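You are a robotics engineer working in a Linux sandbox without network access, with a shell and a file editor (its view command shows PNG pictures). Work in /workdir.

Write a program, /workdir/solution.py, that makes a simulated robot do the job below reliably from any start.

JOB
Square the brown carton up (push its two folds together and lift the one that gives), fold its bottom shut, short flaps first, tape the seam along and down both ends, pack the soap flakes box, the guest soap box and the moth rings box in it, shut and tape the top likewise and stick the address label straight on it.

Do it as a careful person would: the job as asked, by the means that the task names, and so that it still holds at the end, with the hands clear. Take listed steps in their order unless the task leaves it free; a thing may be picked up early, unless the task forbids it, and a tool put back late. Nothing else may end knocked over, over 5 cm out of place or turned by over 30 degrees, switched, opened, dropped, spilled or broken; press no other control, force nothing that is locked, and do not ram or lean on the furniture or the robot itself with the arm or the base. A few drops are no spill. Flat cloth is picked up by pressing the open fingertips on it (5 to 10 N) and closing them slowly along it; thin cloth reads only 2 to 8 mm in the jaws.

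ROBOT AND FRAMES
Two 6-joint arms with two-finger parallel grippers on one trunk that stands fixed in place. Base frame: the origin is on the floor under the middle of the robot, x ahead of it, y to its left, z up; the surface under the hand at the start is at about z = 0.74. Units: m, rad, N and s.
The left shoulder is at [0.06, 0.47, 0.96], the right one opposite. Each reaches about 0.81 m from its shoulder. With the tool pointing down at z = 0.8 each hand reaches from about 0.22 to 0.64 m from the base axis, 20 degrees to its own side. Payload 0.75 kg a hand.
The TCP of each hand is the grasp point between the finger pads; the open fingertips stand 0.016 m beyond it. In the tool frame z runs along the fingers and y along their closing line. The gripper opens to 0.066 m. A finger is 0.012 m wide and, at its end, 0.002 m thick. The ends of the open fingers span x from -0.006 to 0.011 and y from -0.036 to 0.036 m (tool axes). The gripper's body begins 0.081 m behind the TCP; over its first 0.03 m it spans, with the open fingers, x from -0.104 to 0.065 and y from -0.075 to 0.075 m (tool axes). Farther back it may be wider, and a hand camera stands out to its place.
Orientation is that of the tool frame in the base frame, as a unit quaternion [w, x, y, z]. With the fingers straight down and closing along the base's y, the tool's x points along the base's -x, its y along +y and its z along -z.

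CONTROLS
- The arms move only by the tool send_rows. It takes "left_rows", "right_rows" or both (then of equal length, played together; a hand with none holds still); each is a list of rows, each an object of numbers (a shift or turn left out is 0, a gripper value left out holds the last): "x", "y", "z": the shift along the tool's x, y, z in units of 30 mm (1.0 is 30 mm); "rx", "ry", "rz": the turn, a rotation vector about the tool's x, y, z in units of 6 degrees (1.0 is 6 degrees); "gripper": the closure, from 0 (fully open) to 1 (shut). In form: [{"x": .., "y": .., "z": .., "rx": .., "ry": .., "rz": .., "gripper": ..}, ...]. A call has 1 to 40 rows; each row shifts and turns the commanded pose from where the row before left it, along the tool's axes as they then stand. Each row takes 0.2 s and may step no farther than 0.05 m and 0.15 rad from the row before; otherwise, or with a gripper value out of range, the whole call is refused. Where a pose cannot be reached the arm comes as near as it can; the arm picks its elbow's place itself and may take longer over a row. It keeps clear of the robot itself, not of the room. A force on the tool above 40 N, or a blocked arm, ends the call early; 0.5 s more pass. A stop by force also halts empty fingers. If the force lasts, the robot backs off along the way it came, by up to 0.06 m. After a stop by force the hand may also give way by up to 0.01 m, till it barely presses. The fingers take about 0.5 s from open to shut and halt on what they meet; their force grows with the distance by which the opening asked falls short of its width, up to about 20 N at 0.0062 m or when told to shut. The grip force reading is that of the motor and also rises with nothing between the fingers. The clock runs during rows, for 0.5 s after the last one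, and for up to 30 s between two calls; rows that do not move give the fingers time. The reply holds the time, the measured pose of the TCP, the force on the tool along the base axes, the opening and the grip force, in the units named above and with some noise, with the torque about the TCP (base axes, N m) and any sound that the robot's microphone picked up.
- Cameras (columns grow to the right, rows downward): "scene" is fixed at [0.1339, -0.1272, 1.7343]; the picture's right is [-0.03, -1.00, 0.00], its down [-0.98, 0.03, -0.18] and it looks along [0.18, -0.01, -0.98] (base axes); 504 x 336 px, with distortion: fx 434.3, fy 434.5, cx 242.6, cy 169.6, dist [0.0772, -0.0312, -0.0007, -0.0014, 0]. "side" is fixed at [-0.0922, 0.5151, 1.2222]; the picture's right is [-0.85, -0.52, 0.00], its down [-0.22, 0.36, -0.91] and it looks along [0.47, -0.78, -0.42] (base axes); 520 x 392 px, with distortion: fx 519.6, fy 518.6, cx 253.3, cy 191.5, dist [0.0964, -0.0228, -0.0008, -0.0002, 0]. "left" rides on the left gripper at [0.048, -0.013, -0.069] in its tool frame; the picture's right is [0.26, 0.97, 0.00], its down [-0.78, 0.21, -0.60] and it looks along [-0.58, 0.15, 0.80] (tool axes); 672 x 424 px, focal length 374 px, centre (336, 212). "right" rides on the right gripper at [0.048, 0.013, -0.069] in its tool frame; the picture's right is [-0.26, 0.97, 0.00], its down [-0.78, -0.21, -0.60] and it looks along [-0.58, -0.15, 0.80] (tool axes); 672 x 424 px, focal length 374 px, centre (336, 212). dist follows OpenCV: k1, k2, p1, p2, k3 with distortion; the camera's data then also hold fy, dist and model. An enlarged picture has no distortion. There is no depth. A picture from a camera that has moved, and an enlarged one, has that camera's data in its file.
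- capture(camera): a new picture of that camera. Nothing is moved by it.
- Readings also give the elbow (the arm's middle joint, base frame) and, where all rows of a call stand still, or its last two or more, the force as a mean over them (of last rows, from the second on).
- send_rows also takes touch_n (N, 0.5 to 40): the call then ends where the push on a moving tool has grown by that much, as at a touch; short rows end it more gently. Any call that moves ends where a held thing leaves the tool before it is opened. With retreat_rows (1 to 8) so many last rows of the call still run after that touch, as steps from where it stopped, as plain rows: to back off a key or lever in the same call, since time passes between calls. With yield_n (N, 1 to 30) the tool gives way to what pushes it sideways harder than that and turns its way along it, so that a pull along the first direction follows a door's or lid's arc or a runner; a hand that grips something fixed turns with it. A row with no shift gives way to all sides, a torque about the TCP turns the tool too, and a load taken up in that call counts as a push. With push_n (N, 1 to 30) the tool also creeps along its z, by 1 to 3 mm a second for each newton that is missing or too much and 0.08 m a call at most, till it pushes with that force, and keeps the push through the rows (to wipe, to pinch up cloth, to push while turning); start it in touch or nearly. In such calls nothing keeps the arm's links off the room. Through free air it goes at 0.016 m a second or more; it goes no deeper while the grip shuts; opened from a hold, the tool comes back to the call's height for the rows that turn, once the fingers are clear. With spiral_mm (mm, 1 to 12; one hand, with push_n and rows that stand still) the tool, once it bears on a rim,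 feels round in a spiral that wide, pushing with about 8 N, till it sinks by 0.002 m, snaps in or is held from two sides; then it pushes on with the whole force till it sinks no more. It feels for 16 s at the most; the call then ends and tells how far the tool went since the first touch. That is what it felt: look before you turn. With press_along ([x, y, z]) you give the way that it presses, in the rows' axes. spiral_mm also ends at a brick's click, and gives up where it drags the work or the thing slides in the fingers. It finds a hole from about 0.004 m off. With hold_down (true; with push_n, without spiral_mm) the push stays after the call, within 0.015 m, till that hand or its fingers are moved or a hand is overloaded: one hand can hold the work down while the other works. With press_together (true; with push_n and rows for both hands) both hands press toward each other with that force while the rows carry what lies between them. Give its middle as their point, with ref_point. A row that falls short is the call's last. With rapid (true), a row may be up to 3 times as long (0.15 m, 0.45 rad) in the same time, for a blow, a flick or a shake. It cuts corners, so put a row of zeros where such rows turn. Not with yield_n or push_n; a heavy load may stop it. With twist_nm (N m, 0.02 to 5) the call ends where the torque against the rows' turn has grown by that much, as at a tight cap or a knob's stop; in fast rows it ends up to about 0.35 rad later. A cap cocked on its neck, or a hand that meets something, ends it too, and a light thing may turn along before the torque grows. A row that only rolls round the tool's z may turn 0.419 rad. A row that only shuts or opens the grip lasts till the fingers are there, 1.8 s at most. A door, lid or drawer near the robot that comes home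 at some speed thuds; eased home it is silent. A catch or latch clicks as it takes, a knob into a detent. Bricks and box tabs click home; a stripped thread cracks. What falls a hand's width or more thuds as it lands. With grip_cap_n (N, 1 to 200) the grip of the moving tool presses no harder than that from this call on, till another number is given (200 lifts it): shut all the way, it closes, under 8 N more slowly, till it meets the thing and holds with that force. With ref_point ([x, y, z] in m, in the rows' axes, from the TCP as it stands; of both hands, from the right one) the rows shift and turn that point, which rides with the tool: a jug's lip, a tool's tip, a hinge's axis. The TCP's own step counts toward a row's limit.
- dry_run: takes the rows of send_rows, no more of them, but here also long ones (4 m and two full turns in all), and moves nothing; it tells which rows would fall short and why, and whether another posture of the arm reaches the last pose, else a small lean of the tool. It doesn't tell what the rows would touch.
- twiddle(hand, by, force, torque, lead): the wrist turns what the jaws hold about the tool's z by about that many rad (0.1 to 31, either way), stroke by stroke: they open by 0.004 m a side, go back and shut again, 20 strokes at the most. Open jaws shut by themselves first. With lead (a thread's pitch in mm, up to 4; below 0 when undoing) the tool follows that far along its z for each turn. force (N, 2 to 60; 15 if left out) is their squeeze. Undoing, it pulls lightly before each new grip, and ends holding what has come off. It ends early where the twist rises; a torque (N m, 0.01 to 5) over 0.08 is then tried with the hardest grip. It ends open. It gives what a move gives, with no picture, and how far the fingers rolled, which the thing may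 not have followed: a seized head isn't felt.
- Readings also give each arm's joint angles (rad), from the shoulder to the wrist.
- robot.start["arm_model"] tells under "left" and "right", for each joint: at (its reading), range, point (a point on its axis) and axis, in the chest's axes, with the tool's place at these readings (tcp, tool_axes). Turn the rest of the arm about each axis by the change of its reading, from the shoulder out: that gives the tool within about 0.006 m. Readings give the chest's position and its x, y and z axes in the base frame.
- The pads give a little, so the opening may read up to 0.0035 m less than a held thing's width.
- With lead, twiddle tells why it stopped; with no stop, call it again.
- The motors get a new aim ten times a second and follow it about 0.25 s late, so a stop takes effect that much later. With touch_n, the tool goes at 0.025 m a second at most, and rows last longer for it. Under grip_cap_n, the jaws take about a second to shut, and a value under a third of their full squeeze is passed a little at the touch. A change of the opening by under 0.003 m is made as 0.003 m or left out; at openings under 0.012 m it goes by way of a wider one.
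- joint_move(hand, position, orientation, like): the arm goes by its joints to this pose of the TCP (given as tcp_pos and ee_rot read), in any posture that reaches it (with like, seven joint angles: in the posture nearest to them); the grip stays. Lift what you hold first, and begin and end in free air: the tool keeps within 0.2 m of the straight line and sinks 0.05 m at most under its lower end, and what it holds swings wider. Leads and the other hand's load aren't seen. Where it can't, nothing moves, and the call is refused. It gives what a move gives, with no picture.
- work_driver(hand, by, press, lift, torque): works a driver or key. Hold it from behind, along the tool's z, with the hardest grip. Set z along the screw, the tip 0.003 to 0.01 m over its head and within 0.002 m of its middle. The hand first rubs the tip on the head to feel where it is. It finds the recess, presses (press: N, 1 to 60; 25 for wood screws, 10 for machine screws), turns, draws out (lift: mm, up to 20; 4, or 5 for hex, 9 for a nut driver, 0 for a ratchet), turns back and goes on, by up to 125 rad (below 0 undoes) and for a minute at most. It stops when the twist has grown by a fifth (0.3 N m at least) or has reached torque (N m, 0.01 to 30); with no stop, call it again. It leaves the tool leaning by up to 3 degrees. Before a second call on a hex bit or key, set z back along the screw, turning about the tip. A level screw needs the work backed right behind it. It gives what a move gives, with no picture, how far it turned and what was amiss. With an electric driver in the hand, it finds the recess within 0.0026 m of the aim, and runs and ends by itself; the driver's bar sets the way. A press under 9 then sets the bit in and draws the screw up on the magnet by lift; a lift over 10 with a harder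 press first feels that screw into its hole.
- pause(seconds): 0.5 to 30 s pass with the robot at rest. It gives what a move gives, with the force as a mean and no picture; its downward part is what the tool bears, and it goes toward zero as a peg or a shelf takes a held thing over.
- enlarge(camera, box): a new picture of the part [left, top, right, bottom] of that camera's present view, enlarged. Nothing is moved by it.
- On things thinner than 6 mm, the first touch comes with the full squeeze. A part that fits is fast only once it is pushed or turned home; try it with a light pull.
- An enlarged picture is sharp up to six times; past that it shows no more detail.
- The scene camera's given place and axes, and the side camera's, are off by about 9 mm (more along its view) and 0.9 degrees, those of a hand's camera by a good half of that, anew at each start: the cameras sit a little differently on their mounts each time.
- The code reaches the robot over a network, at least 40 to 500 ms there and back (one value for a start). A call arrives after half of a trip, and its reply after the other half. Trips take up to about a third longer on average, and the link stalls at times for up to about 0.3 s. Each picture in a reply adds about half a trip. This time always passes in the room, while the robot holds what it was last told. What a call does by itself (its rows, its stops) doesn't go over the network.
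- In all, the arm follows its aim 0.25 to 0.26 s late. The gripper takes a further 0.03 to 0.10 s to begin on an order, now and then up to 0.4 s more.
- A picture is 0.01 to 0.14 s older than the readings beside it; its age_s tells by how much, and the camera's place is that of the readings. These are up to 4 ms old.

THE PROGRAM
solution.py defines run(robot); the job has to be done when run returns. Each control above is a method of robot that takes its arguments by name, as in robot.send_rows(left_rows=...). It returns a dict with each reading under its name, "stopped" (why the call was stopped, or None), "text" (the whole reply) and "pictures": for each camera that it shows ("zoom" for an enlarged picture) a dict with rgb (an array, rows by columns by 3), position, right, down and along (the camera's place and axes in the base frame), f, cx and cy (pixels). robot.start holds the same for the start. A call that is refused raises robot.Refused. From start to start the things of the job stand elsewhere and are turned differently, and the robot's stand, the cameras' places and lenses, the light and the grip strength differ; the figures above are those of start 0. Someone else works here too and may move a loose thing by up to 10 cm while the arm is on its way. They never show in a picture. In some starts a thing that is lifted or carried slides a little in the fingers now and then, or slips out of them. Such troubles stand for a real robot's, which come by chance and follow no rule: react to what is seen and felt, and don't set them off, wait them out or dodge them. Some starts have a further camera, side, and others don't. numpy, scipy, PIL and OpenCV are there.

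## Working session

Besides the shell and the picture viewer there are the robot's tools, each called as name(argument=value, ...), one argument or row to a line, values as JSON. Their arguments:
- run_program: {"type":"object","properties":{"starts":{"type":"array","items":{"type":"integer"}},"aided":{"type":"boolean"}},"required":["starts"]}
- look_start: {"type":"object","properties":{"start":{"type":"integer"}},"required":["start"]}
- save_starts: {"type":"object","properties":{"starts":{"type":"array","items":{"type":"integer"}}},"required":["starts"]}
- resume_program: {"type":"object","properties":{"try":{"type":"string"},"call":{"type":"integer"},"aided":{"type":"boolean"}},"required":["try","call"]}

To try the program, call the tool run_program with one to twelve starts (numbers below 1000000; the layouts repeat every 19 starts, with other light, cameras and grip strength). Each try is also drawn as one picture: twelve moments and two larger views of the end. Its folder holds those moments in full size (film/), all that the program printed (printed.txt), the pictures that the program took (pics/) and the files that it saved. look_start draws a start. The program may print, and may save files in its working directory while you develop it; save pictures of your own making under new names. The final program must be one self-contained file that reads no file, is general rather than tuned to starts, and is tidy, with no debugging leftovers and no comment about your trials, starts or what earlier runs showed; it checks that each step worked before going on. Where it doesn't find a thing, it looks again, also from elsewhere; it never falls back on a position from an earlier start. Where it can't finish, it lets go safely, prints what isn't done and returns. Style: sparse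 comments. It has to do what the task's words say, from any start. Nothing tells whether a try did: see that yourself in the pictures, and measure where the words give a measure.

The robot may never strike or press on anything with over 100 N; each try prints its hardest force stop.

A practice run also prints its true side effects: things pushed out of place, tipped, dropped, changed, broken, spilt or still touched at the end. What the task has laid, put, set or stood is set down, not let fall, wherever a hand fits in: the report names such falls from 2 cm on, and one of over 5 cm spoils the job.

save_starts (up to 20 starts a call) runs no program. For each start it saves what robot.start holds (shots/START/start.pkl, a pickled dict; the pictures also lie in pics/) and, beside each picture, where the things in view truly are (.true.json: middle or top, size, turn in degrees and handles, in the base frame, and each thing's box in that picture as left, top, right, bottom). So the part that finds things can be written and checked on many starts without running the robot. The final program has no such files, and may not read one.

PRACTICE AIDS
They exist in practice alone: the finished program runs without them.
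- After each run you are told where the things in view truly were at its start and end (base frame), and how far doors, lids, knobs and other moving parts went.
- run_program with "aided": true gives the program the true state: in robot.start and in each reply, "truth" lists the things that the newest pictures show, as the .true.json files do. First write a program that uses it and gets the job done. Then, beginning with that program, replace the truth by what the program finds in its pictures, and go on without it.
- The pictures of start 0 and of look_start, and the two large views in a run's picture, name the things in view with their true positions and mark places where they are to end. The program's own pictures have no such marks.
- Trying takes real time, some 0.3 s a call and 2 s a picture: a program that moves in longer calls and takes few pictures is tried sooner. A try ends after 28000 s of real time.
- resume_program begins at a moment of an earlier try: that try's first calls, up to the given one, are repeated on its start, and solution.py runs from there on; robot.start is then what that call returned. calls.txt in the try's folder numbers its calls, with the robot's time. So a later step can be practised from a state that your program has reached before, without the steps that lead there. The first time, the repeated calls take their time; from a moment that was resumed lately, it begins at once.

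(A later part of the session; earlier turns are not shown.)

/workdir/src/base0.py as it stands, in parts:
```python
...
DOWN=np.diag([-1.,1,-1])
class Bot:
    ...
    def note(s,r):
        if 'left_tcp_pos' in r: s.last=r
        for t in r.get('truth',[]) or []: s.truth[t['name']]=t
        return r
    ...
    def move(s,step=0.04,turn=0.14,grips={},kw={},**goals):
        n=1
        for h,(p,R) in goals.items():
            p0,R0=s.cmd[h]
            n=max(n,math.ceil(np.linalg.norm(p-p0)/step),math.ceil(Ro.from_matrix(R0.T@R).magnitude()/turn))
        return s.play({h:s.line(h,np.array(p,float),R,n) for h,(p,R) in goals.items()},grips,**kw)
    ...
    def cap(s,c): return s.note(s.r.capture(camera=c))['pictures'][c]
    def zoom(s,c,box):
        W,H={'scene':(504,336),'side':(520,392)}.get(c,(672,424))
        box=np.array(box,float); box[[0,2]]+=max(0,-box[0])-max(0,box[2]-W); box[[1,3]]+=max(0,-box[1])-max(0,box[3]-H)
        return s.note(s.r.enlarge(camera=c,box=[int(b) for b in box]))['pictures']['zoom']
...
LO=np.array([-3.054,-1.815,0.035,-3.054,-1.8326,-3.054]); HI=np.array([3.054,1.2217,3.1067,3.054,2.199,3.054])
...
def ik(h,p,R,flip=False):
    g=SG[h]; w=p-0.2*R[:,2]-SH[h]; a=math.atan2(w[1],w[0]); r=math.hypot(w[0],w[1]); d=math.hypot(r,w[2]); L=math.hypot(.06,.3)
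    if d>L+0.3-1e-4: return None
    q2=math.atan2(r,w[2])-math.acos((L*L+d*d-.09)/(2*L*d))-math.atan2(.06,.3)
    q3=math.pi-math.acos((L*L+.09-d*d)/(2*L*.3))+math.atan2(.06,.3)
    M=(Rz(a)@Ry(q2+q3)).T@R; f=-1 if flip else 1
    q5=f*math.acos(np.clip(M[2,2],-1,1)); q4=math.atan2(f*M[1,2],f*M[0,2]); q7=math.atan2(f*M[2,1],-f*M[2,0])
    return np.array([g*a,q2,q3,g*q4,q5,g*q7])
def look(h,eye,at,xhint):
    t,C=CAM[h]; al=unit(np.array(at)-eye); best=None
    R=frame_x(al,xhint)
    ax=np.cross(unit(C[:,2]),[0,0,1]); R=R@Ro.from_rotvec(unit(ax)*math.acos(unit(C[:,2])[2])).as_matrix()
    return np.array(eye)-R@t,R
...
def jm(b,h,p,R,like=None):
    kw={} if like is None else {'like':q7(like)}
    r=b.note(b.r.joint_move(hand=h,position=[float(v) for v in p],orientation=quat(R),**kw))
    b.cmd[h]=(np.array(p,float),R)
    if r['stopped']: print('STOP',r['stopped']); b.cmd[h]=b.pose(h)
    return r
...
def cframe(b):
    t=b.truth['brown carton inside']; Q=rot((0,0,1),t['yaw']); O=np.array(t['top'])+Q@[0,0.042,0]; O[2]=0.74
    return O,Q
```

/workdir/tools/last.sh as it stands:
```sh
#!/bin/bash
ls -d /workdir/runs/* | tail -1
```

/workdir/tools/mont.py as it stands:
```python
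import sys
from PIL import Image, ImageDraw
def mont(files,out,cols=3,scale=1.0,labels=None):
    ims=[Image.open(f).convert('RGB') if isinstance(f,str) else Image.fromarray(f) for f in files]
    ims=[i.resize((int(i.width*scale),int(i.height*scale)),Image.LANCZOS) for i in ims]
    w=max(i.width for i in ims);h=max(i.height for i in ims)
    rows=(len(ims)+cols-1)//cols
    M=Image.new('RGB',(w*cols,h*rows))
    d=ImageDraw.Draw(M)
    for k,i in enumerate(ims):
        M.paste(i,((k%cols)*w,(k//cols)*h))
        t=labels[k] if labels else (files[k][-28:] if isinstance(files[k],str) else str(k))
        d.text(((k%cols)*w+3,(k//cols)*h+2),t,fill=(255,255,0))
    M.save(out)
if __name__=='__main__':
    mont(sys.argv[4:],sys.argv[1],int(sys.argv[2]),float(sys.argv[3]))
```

run_program(
  starts=[4],
  aided=true,
)

```text
start 4: the program ran to its end; ended at 32 s after 35 calls; force stops 0; side effects: parcel flakes is still touched; picture: runs/006_start4/film.png
truly, at the start (base frame, m): soap flakes box middle [0.371, 0.09, 0.77], turned -86.0 degrees; brown carton inside top [0.311, -0.089, 0.818], turned -85.0 degrees; guest soap box middle [0.417, 0.191, 0.76], turned -77.0 degrees; moth rings box middle [0.271, 0.124, 0.771], turned -96.0 degrees; address label middle [0.531, 0.133, 0.815], turned -102.0 degrees; label feeder middle [0.557, 0.128, 0.777], turned -102.0 degrees; brown carton left wall middle [0.35, -0.055, 0.748], turned to 2.0 degrees (shut 90.0, open 0.0); brown carton back wall middle [0.367, -0.234, 0.751], turned to 178.0 degrees (shut 90.0, open 0.0); brown carton front bottom flap middle [0.267, -0.093, 0.742], turned to 0.0 degrees (shut 90.0, open 0.0); brown carton left bottom flap middle [0.268, -0.063, 0.748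], turned to 0.0 degrees (shut 90.0, open 0.0); brown carton back bottom flap middle [0.281, -0.242, 0.751], turned to 0.0 degrees (shut 90.0, open 0.0); brown carton right wall middle [0.369, -0.265, 0.744], turned to 2.0 degrees (shut 90.0, open 0.0); brown carton right bottom flap middle [0.287, -0.272, 0.744], turned to -0.0 degrees (shut 90.0, open 0.0); brown carton left top flap middle [0.433, -0.048, 0.748], turned to 0.0 degrees (shut 90.0, open 0.0); brown carton front top flap middle [0.439, -0.077, 0.742], turned to 0.0 degrees (shut 90.0, open 0.0); brown carton back top flap middle [0.453, -0.227, 0.751], turned to 0.0 degrees (shut 90.0, open 0.0)
truly, at the end (base frame, m): brown carton middle [0.354, -0.075, 0.742], turned -86.0 degrees; soap flakes box middle [0.371, 0.103, 0.77], turned -89.0 degrees; brown carton inside top [0.312, -0.078, 0.818], turned -86.0 degrees; guest soap box middle [0.417, 0.191, 0.76], turned -77.0 degrees; moth rings box middle [0.271, 0.124, 0.771], turned -96.0 degrees; address label middle [0.531, 0.133, 0.815], turned -102.0 degrees; brown carton left wall middle [0.351, -0.045, 0.748], turned to 2.0 degrees (shut 90.0, open 0.0); brown carton left bottom flap middle [0.269, -0.051, 0.748], turned to 0.0 degrees (shut 90.0, open 0.0); brown carton left top flap middle [0.434, -0.038, 0.748], turned to 0.0 degrees (shut 90.0, open 0.0); brown carton front bottom flap middle [0.268, -0.081, 0.742], turned to 0.0 degrees (shut 90.0, open 0.0); brown carton front top flap middle [0.44, -0.068, 0.742], turned to 0.0 degrees (shut 90.0, open 0.0); brown carton right wall middle [0.367, -0.254, 0.744], turned to 2.0 degrees (shut 90.0, open 0.0); brown carton right bottom flap middle [0.285, -0.26, 0.744], turned to -0.0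 degrees (shut 90.0, open 0.0); brown carton right top flap middle [0.45, -0.248, 0.744], turned to -0.0 degrees (shut 90.0, open 0.0); brown carton back wall middle [0.365, -0.224, 0.751], turned to 178.0 degrees (shut 90.0, open 0.0); red tape gun middle [0.481, -0.557, 0.769], turned -23.0 degrees
truly, parts that move: brown carton left wall turns from 90 (shut) to 0 (open) degrees: 2 at the start, 2 to 2 on the way, 2 at the end; brown carton back wall turns from 90 (shut) to 0 (open) degrees: 178 at the start, 178 to 178 on the way, 178 at the end; brown carton front bottom flap turns from 90 (shut) to 0 (open) degrees: 0 at the start, 0 to 0 on the way, 0 at the end; brown carton left bottom flap turns from 90 (shut) to 0 (open) degrees: 0 at the start, 0 to 0 on the way, 0 at the end; brown carton back bottom flap turns from 90 (shut) to 0 (open) degrees: 0 at the start, 0 to 0 on the way, 0 at the end; brown carton right wall turns from 90 (shut) to 0 (open) degrees: 2 at the start, 2 to 2 on the way, 2 at the end; brown carton right bottom flap turns from 90 (shut) to 0 (open) degrees: -0 at the start, -0 to -0 on the way, -0 at the end; brown carton left top flap turns from 90 (shut) to 0 (open) degrees: 0 at the start, 0 to 0 on the way, 0 at the end
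t t=20.7 p=[0.3409 0.0315 0.7561] err_mm=[-1.8  0.6 -2.2] rerr=[ 0.3  0.2 -0.4] F=[ 0.2 -0.6  2. ] w=0.0 q=[0.942, 0.73, 0.0, 1.557, 0.269, 0.621, 0.822]
 right t=20.7 p=[ 0.3752 -0.3375  0.7629] err_mm=[0.2 1.6 4.6] rerr=[ 0.7 -0.  -0.1] F=[-3.1 -2.3  3.1] w=0.0 q=[0.22, 0.412, 0.0, 2.194, 0.592, 0.572, -0.375]
push | C [0.354, -0.075, 0.742] -86.0 0 | in [0.312, -0.078, 0.819] -86.0 | babo=0 bawa=178 frbo=0 frto=0 lebo=0 leto=0 lewa=2 ribo=-0 rito=-0 riwa=2
 left t=22.3 p=[0.3409 0.0317 0.7559] err_mm=[-1.8  0.8 -2.4] rerr=[ 0.3  0.3 -0.3] F=[ 0.4 -0.9  6.5] w=0.0 q=[0.942, 0.73, 0.0, 1.559, 0.269, 0.621, 0.822]
 right t=22.3 p=[ 0.3702 -0.3367  0.7776] err_mm=[-4.6  0.2 -6.7] rerr=[ 0.3  1.4 -0.3] F=[ 0.6  0.1 -4.6] w=0.0 q=[0.225, 0.367, 0.0, 2.192, 0.539, 0.632, -0.302]
arc 10 | C [0.354, -0.075, 0.742] -86.0 0 | in [0.312, -0.078, 0.818] -86.0 | babo=0 bawa=178 frbo=0 frto=0 lebo=0 leto=0 lewa=2 ribo=-0 rito=-0 riwa=2
 left t=24.3 p=[0.3409 0.0317 0.7559] err_mm=[-1.8  0.8 -2.4] rerr=[ 0.2  0.4 -0.3] F=[ 0.4 -1.   6.7] w=0.0 q=[0.942, 0.73, 0.0, 1.559, 0.271, 0.62, 0.822]
 right t=24.3 p=[ 0.3683 -0.3311  0.8021] err_mm=[-6.  -0.7 -7.5] rerr=[ 0.3  1.6 -0.1] F=[-1.9 -1.3 -5. ] w=0.0 q=[0.244, 0.295, 0.0, 2.187, 0.489, 0.698, -0.222]
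arc 20 | C [0.354, -0.075, 0.742] -86.0 0 | in [0.312, -0.078, 0.818] -86.0 | babo=0 bawa=178 frbo=0 frto=0 lebo=0 leto=0 lewa=2 ribo=-0 rito=-0 riwa=2
 left t=26.1 p=[0.3409 0.0317 0.7558] err_mm=[-1.8  0.8 -2.5] rerr=[ 0.2  0.4 -0.3] F=[-0.6 -0.3  6.9] w=0.0 q=[0.941, 0.73, 0.0, 1.559, 0.271, 0.62, 0.822]
 right t=26.1 p=[ 0.3676 -0.3146  0.8362] err_mm=[-5.2 -1.6 -8.1] rerr=[ 0.   1.6 -0.1] F=[-1.3 -1.5 -5.6] w=0.0 q=[0.295, 0.213, 0.0, 2.15, 0.435, 0.789, -0.098]
arc 35 | C [0.354, -0.075, 0.742] -86.0 0 | in [0.312, -0.078, 0.818] -86.0 | babo=0 bawa=178 frbo=0 frto=0 lebo=0 leto=0 lewa=2 ribo=-0 rito=-0 riwa=2
 left t=27.9 p=[0.3409 0.0317 0.7558] err_mm=[-1.8  0.8 -2.5] rerr=[ 0.3  0.3 -0.2] F=[-1.5  0.   7.1] w=0.0 q=[0.941, 0.73, 0.0, 1.559, 0.271, 0.62, 0.822]
 right t=27.9 p=[ 0.3657 -0.2892  0.8647] err_mm=[-4.8 -1.7 -8.5] rerr=[ 0.   1.5 -0.1] F=[-1.6 -0.5 -5.1] w=0.0 q=[0.368, 0.162, 0.0, 2.098, 0.396, 0.86, 0.03]
arc 50 | C [0.354, -0.075, 0.742] -86.0 0 | in [0.312, -0.078, 0.818] -86.0 | babo=0 bawa=178 frbo=0 frto=0 lebo=0 leto=0 lewa=2 ribo=-0 rito=-0 riwa=2
released | C [0.354, -0.075, 0.742] -86.0 0 | in [0.312, -0.078, 0.818] -86.0 | bawa=178 frbo=0 frto=0 lebo=0 leto=0 lewa=2 ribo=-0 rito=-0 riwa=2
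```

```bash
cd /workdir; R=$(tools/last.sh); head -c 2500 $R/printed.txt; ls $R/pics/*.png | wc -l;  python3 tools/mont.py view/a.png 3 0.85 $(ls $R/pics/*.png | grep -v 000_ | head -13)
```

```text
[0.2984 0.065  1.0498] [ 0.6048  0.4748  1.7377  1.6785  1.6787 -0.6831]
[[-0.9962 -0.0833  0.0258]
 [-0.0872  0.9517 -0.2944]
 [-0.     -0.2955 -0.9553]] [[-0.9962 -0.0833 -0.0258]
 [-0.0872  0.9517  0.2944]
 [ 0.      0.2955 -0.9553]]
[0.9402 0.723  1.5593 0.2671 0.6173 0.828 ] [ 0.1666  0.4194  2.2012  0.5744  0.573  -0.4151]
 left t=16.5 p=[0.3421 0.0322 0.7976] err_mm=[-0.6  1.3 -0.7] rerr=[ 0.4  0.3 -0.2] F=[ 1.1 -1.5  2.8] w=0.0 q=[0.939, 0.644, 0.0, 1.552, 0.239, 0.709, 0.86]
 right t=16.5 p=[ 0.3793 -0.3528  0.8055] err_mm=[2.7 4.2 7.2] rerr=[ 0.6 -0.5  0.1] F=[3.1 0.3 3.5] w=0.0 q=[0.173, 0.284, 0.0, 2.187, 0.492, 0.695, -0.305]
above | C [0.353, -0.085, 0.742] -85.0 0 | in [0.311, -0.089, 0.818] -85.0 | babo=0 bato=0 bawa=178 frbo=0 frto=0 lebo=0 leto=0 lewa=2 ribo=-0 rito=-0 riwa=2
 left t=18.7 p=[0.3412 0.0307 0.7576] err_mm=[-1.5 -0.2 -0.7] rerr=[ 0.1  0.1 -0.3] F=[ 1.4 -2.3  2.2] w=0.0 q=[0.942, 0.728, 0.0, 1.555, 0.267, 0.623, 0.824]
 right t=18.7 p=[ 0.3806 -0.3532  0.7642] err_mm=[4.  3.8 5.9] rerr=[ 0.8 -0.6 -0.1] F=[2.3 0.8 2.8] w=0.0 q=[0.169, 0.41, 0.0, 2.192, 0.586, 0.583, -0.419]
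down | C [0.353, -0.085, 0.742] -85.0 0 | in [0.311, -0.089, 0.818] -85.0 | babo=0 bato=0 bawa=178 frto=0 lebo=0 leto=0 lewa=2 ribo=-0 rito=-0 riwa=2
 left t=20.7 p=[0.3409 0.0315 0.7561] err_mm=[-1.8  0.6 -2.2] rerr=[ 0.3  0.2 -0.4] F=[ 0.2 -0.6  2. ] w=0.0 q=[0.942, 0.73, 0.0, 1.557, 0.269, 0.621, 0.822]
 right t=20.7 p=[ 0.3752 -0.3375  0.7629] err_mm=[0.2 1.6 4.6] rerr=[ 0.7 -0.  -0.1] F=[-3.1 -2.3  3.1] w=0.0 q=[0.22, 0.412, 0.0, 2.194, 0.592, 0.572, -0.375]
push | C [0.354, -0.075, 0.742] -86.0 0 | in [0.312, -0.078, 0.819] -86.0 | babo=0 bawa=178 frbo=0 frto=0 lebo=0 leto=0 lewa=2 ribo=-0 rito=-0 riwa=2
 left t=22.3 p=[0.3409 0.0317 0.7559] err_mm=[-1.8  0.8 -2.4] rerr=[ 0.3  0.3 -0.3] F=[ 0.4 -0.9  6.5] w=0.0 q=[0.942, 0.73, 0.0, 1.559, 0.269, 0.621, 0.822]
 right t=22.3 p=[ 0.3702 -0.3367  0.7776] err_mm=[-4.6  0.2 -6.7] rerr=[ 0.3  1.4 -0.3] F=[ 0.6  0.1 -4.6] w=0.0 q=[0.225, 0.367, 0.0, 2.192, 0.539, 0.632, -0.302]
arc 10 | C [0.354, -0.075, 0.742] -86.0 0 | in [0.312, -0.078, 0.818] -86.0 | babo=0 bawa=178 frbo=0 frto=0 lebo=0 leto=0 lewa=2 ribo=-0 rito=-0 riwa=2
 left t=24.3 p=[0.3409 0.0317 0.7559] err_mm=[-1.8  0.8 -2.4] rerr=[ 0.2  0.4 -0.3] F=[ 0.4 -1.   6.7] w=0.0 q=[0.942, 0.73, 0.0, 1.559, 0.271, 0.62, 0.822]
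 right t=24.3 p=[ 0.3683 -0.3311  0.8021] err_mm=[-6.  -0.7 -7.5] rerr=[ 0.3  1.6 -0.1] F=[-1.9 -1.3 -5. ] w=0.0 q=[0.244, 0.295, 25
```

View /workdir/view/a.png

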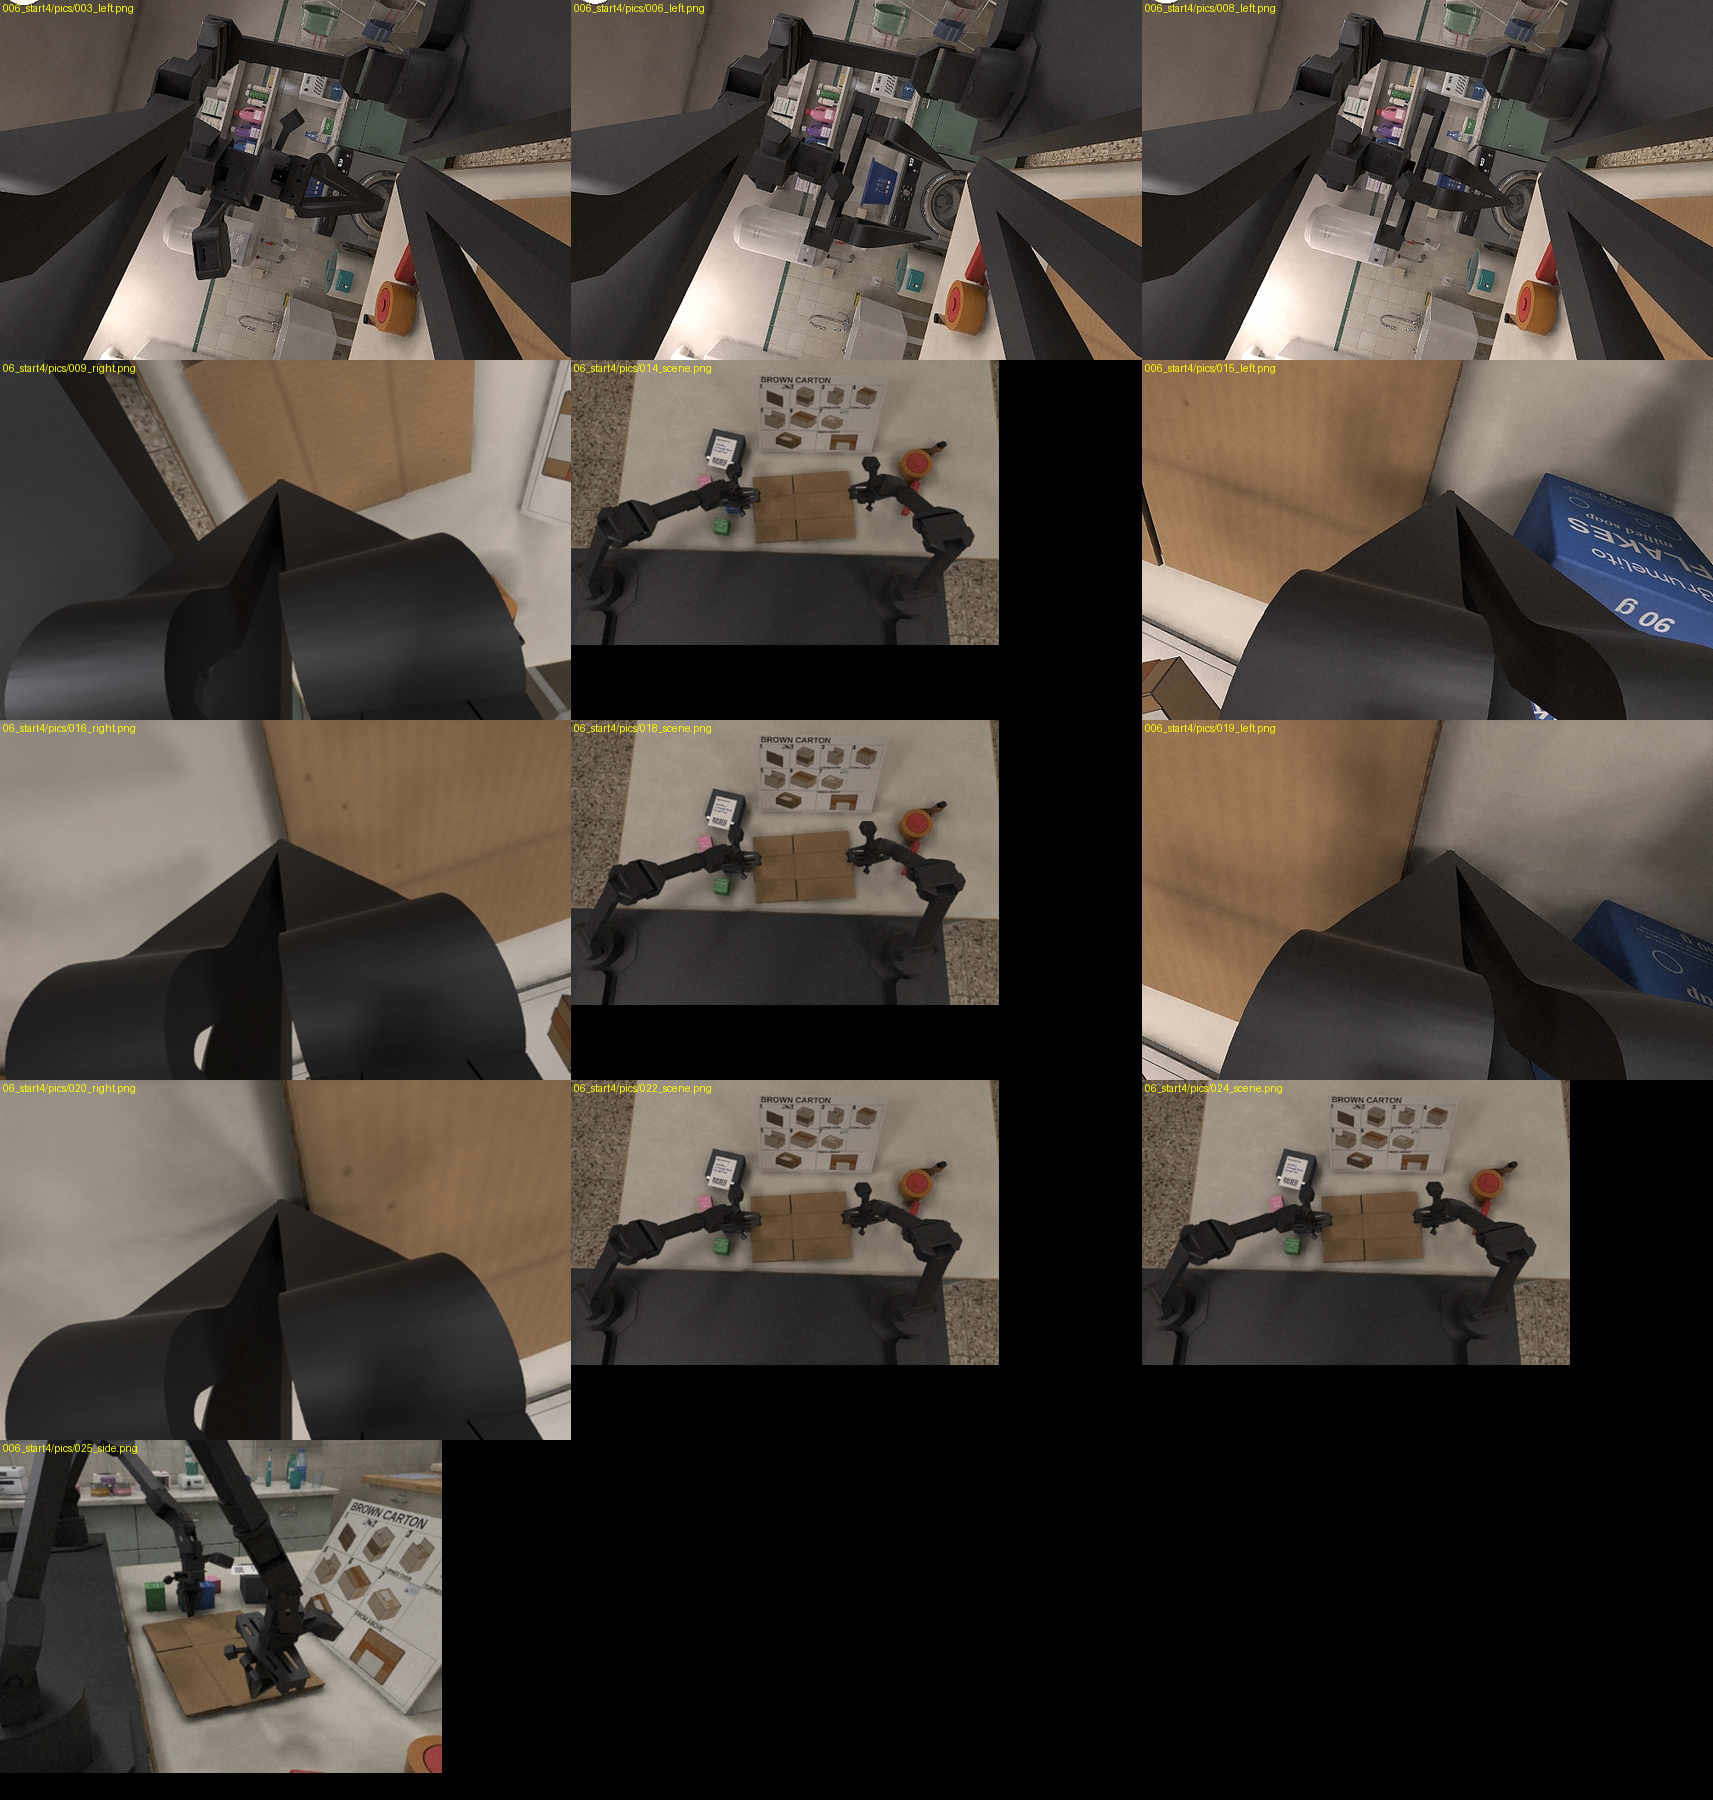

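```bash
cd /workdir; python3 -c "import cv2,scipy,numpy;print(cv2.__version__,scipy.__version__,numpy.__version__); print(cv2.SIFT_create())"; cat > src/e1.py <<'E'
def run(robot):
    b=Bot(robot)
    O,Q=cframe(b)
    rng=np.random.default_rng(1)
    log=[]
    park={'left':np.array([0.3,0.45,1.1]),'right':np.array([0.3,-0.5,1.1])}
    b.move(left=(park['left'],DOWN),right=(park['right'],DOWN))
    sc=b.cap('scene'); log.append(('scene',None,sc))
    for box in ([0,0,252,168],[252,0,504,168],[0,168,252,336],[252,168,504,336],[126,84,378,252]):
        log.append(('scene',None,b.zoom('scene',box)))
    for h in ('right','left'):
        n=0
        while n<16:
            at=O+[rng.uniform(0.02,0.2),rng.uniform(-0.1,0.2),0.03]
            eye=np.array([rng.uniform(0.15,0.42),rng.uniform(-0.25,0.15)+(0.25 if h=='left' else -0.05),rng.uniform(1.0,1.2)])
            a=rng.uniform(-3.14,3.14)
            p,R=look(h,eye,at,(np.cos(a),np.sin(a),0)); q=ik(h,p,R)
            if q is None or np.any(q<LO+0.1) or np.any(q>HI-0.1) or abs(q[3])>2 or q[4]<0.3: continue
            pts=[p+R@[x,y,z] for x in(-0.11,0.07) for y in (-0.08,0.08) for z in (-0.08,-0.16)]+[p+R@[0,0,0.02]]
            if any(P[2]<0.9 or P[0]>O[0]+0.1+(P[2]-0.8)*0.4 for P in pts): continue
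            try: jm(b,h,p,R,q)
            except robot.Refused as e: print(e); continue
            b.note(robot.pause(seconds=0.5))
            log.append((h,{k:v for k,v in b.last.items() if k not in('pictures','truth')},b.cap(h))); n+=1
        jm(b,h,park[h],DOWN)
    pickle.dump((log,b.truth),open('cal.pkl','wb'))
E
cat src/base0.py src/e1.py > solution.py
```

```text
4.12.0 1.16.1 2.3.5
< cv2.SIFT 0x7fe2d879d7d0>
```

run_program(
  starts=[6,15],
  aided=true,
)

```text
start 6: the program ran to its end; ended at 119 s after 105 calls; force stops 0; side effects: none; picture: runs/007_start6/film.png
truly, at the start (base frame, m): brown carton middle [0.375, -0.055, 0.742], turned -94.0 degrees; soap flakes box middle [0.381, 0.119, 0.77], turned -148.0 degrees; brown carton inside top [0.333, -0.052, 0.818], turned -94.0 degrees; guest soap box middle [0.365, 0.24, 0.76], turned 172.0 degrees; moth rings box middle [0.243, 0.165, 0.771], turned -102.0 degrees; address label middle [0.513, 0.165, 0.815], turned -86.0 degrees; brown carton left wall middle [0.377, -0.025, 0.748], turned to 2.0 degrees (shut 90.0, open 0.0); brown carton left bottom flap middle [0.295, -0.02, 0.748], turned to 0.0 degrees (shut 90.0, open 0.0); brown carton front bottom flap middle [0.289, -0.05, 0.742], turned to 0.0 degrees (shut 90.0, open 0.0); brown carton back wall middle [0.366, -0.205, 0.751], turned to 178.0 degrees (shut 90.0, open 0.0); brown carton left top flap middle [0.46, -0.031, 0.748], turned to 0.0 degrees (shut 90.0, open 0.0); brown carton back bottom flap middle [0.279, -0.199, 0.751], turned to 0.0 degrees (shut 90.0, open 0.0); brown carton front top flap middle [0.462, -0.061, 0.742], turned to 0.0 degrees (shut 90.0, open 0.0); brown carton right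 wall middle [0.364, -0.235, 0.744], turned to 2.0 degrees (shut 90.0, open 0.0); brown carton back top flap middle [0.452, -0.211, 0.751], turned to 0.0 degrees (shut 90.0, open 0.0); brown carton right bottom flap middle [0.281, -0.229, 0.744], turned to -0.0 degrees (shut 90.0, open 0.0)
truly, at the end (base frame, m): brown carton middle [0.375, -0.055, 0.742], turned -94.0 degrees; soap flakes box middle [0.381, 0.119, 0.77], turned -148.0 degrees; brown carton inside top [0.333, -0.052, 0.818], turned -94.0 degrees; guest soap box middle [0.365, 0.24, 0.76], turned 172.0 degrees; moth rings box middle [0.243, 0.165, 0.771], turned -102.0 degrees; address label middle [0.513, 0.165, 0.815], turned -86.0 degrees; red tape gun middle [0.376, -0.464, 0.769], turned 2.0 degrees; brown carton right bottom flap middle [0.281, -0.229, 0.744], turned to -0.0 degrees (shut 90.0, open 0.0); brown carton right wall middle [0.364, -0.235, 0.744], turned to 2.0 degrees (shut 90.0, open 0.0)
truly, parts that move: brown carton left wall turns from 90 (shut) to 0 (open) degrees: 2 at the start, 2 to 2 on the way, 2 at the end; brown carton left bottom flap turns from 90 (shut) to 0 (open) degrees: 0 at the start, 0 to 0 on the way, 0 at the end; brown carton front bottom flap turns from 90 (shut) to 0 (open) degrees: 0 at the start, 0 to 0 on the way, 0 at the end; brown carton back wall turns from 90 (shut) to 0 (open) degrees: 178 at the start, 178 to 178 on the way, 178 at the end; brown carton left top flap turns from 90 (shut) to 0 (open) degrees: 0 at the start, 0 to 0 on the way, 0 at the end; brown carton back bottom flap turns from 90 (shut) to 0 (open) degrees: 0 at the start, 0 to 0 on the way, 0 at the end; brown carton front top flap turns from 90 (shut) to 0 (open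) degrees: 0 at the start, 0 to 0 on the way, 0 at the end; brown carton right wall turns from 90 (shut) to 0 (open) degrees: 2 at the start, 2 to 2 on the way, 2 at the end

start 15: the program ran to its end; ended at 125 s after 105 calls; force stops 0; side effects: none; picture: runs/007_start15/film.png
truly, at the start (base frame, m): brown carton middle [0.433, -0.082, 0.742], turned -91.0 degrees; soap flakes box middle [0.406, 0.098, 0.77], turned -177.0 degrees; brown carton inside top [0.391, -0.082, 0.818], turned -91.0 degrees; guest soap box middle [0.454, 0.224, 0.76], turned -83.0 degrees; moth rings box middle [0.334, 0.135, 0.771], turned -84.0 degrees; address label middle [0.548, 0.181, 0.815], turned -94.0 degrees; brown carton left bottom flap middle [0.351, -0.051, 0.748], turned to 0.0 degrees (shut 90.0, open 0.0); brown carton front bottom flap middle [0.346, -0.081, 0.742], turned to 0.0 degrees (shut 90.0, open 0.0); brown carton back bottom flap middle [0.345, -0.231, 0.751], turned to 0.0 degrees (shut 90.0, open 0.0); brown carton left wall middle [0.433, -0.052, 0.748], turned to 2.0 degrees (shut 90.0, open 0.0); brown carton back wall middle [0.431, -0.232, 0.751], turned to 178.0 degrees (shut 90.0, open 0.0); brown carton right bottom flap middle [0.349, -0.261, 0.744], turned to -0.0 degrees (shut 90.0, open 0.0); brown carton right wall middle [0.431, -0.262, 0.744], turned to 2.0 degrees (shut 90.0, open 0.0); brown carton left top flap middle [0.516, -0.053, 0.748], turned to 0.0 degrees (shut 90.0, open 0.0); brown carton front top flap middle [0.519, -0.083, 0.742], turned to 0.0 degrees (shut 90.0, open 0.0); brown carton back top flap middle [0.518, -0.233, 0.751], turned to 0.0 degrees (shut 90.0, open 0.0)
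truly, at the end (base frame, m): brown carton middle [0.433, -0.082, 0.742], turned -91.0 degrees; soap flakes box middle [0.406, 0.098, 0.77], turned -177.0 degrees; brown carton inside top [0.391, -0.082, 0.818], turned -91.0 degrees; guest soap box middle [0.454, 0.224, 0.76], turned -83.0 degrees; moth rings box middle [0.334, 0.135, 0.771], turned -84.0 degrees; address label middle [0.548, 0.181, 0.815], turned -94.0 degrees; red tape gun middle [0.48, -0.522, 0.769], turned -15.0 degrees; brown carton right bottom flap middle [0.349, -0.261, 0.744], turned to -0.0 degrees (shut 90.0, open 0.0); brown carton back bottom flap middle [0.345, -0.231, 0.751], turned to 0.0 degrees (shut 90.0, open 0.0); brown carton right wall middle [0.431, -0.262, 0.744], turned to 2.0 degrees (shut 90.0, open 0.0)
truly, parts that move: brown carton left bottom flap turns from 90 (shut) to 0 (open) degrees: 0 at the start, 0 to 0 on the way, 0 at the end; brown carton front bottom flap turns from 90 (shut) to 0 (open) degrees: 0 at the start, 0 to 0 on the way, 0 at the end; brown carton back bottom flap turns from 90 (shut) to 0 (open) degrees: 0 at the start, 0 to 0 on the way, 0 at the end; brown carton left wall turns from 90 (shut) to 0 (open) degrees: 2 at the start, 2 to 2 on the way, 2 at the end; brown carton back wall turns from 90 (shut) to 0 (open) degrees: 178 at the start, 178 to 178 on the way, 178 at the end; brown carton right bottom flap turns from 90 (shut) to 0 (open) degrees: -0 at the start, -0 to -0 on the way, -0 at the end; brown carton right wall turns from 90 (shut) to 0 (open) degrees: 2 at the start, 2 to 2 on the way, 2 at the end; brown carton left top flap turns from 90 (shut) to 0 (open) degrees: 0 at the start, 0 to 0 on the way, 0 at the end
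```

```bash
cd /workdir; ls runs/007_start6; python3 tools/mont.py view/a.png 6 0.45 $(ls runs/007_start6/pics/*.png | grep -v 000_ | head -38)
```

```text
cal.pkl
calls.txt
film
film.png
pics
printed.txt
solution.py
```

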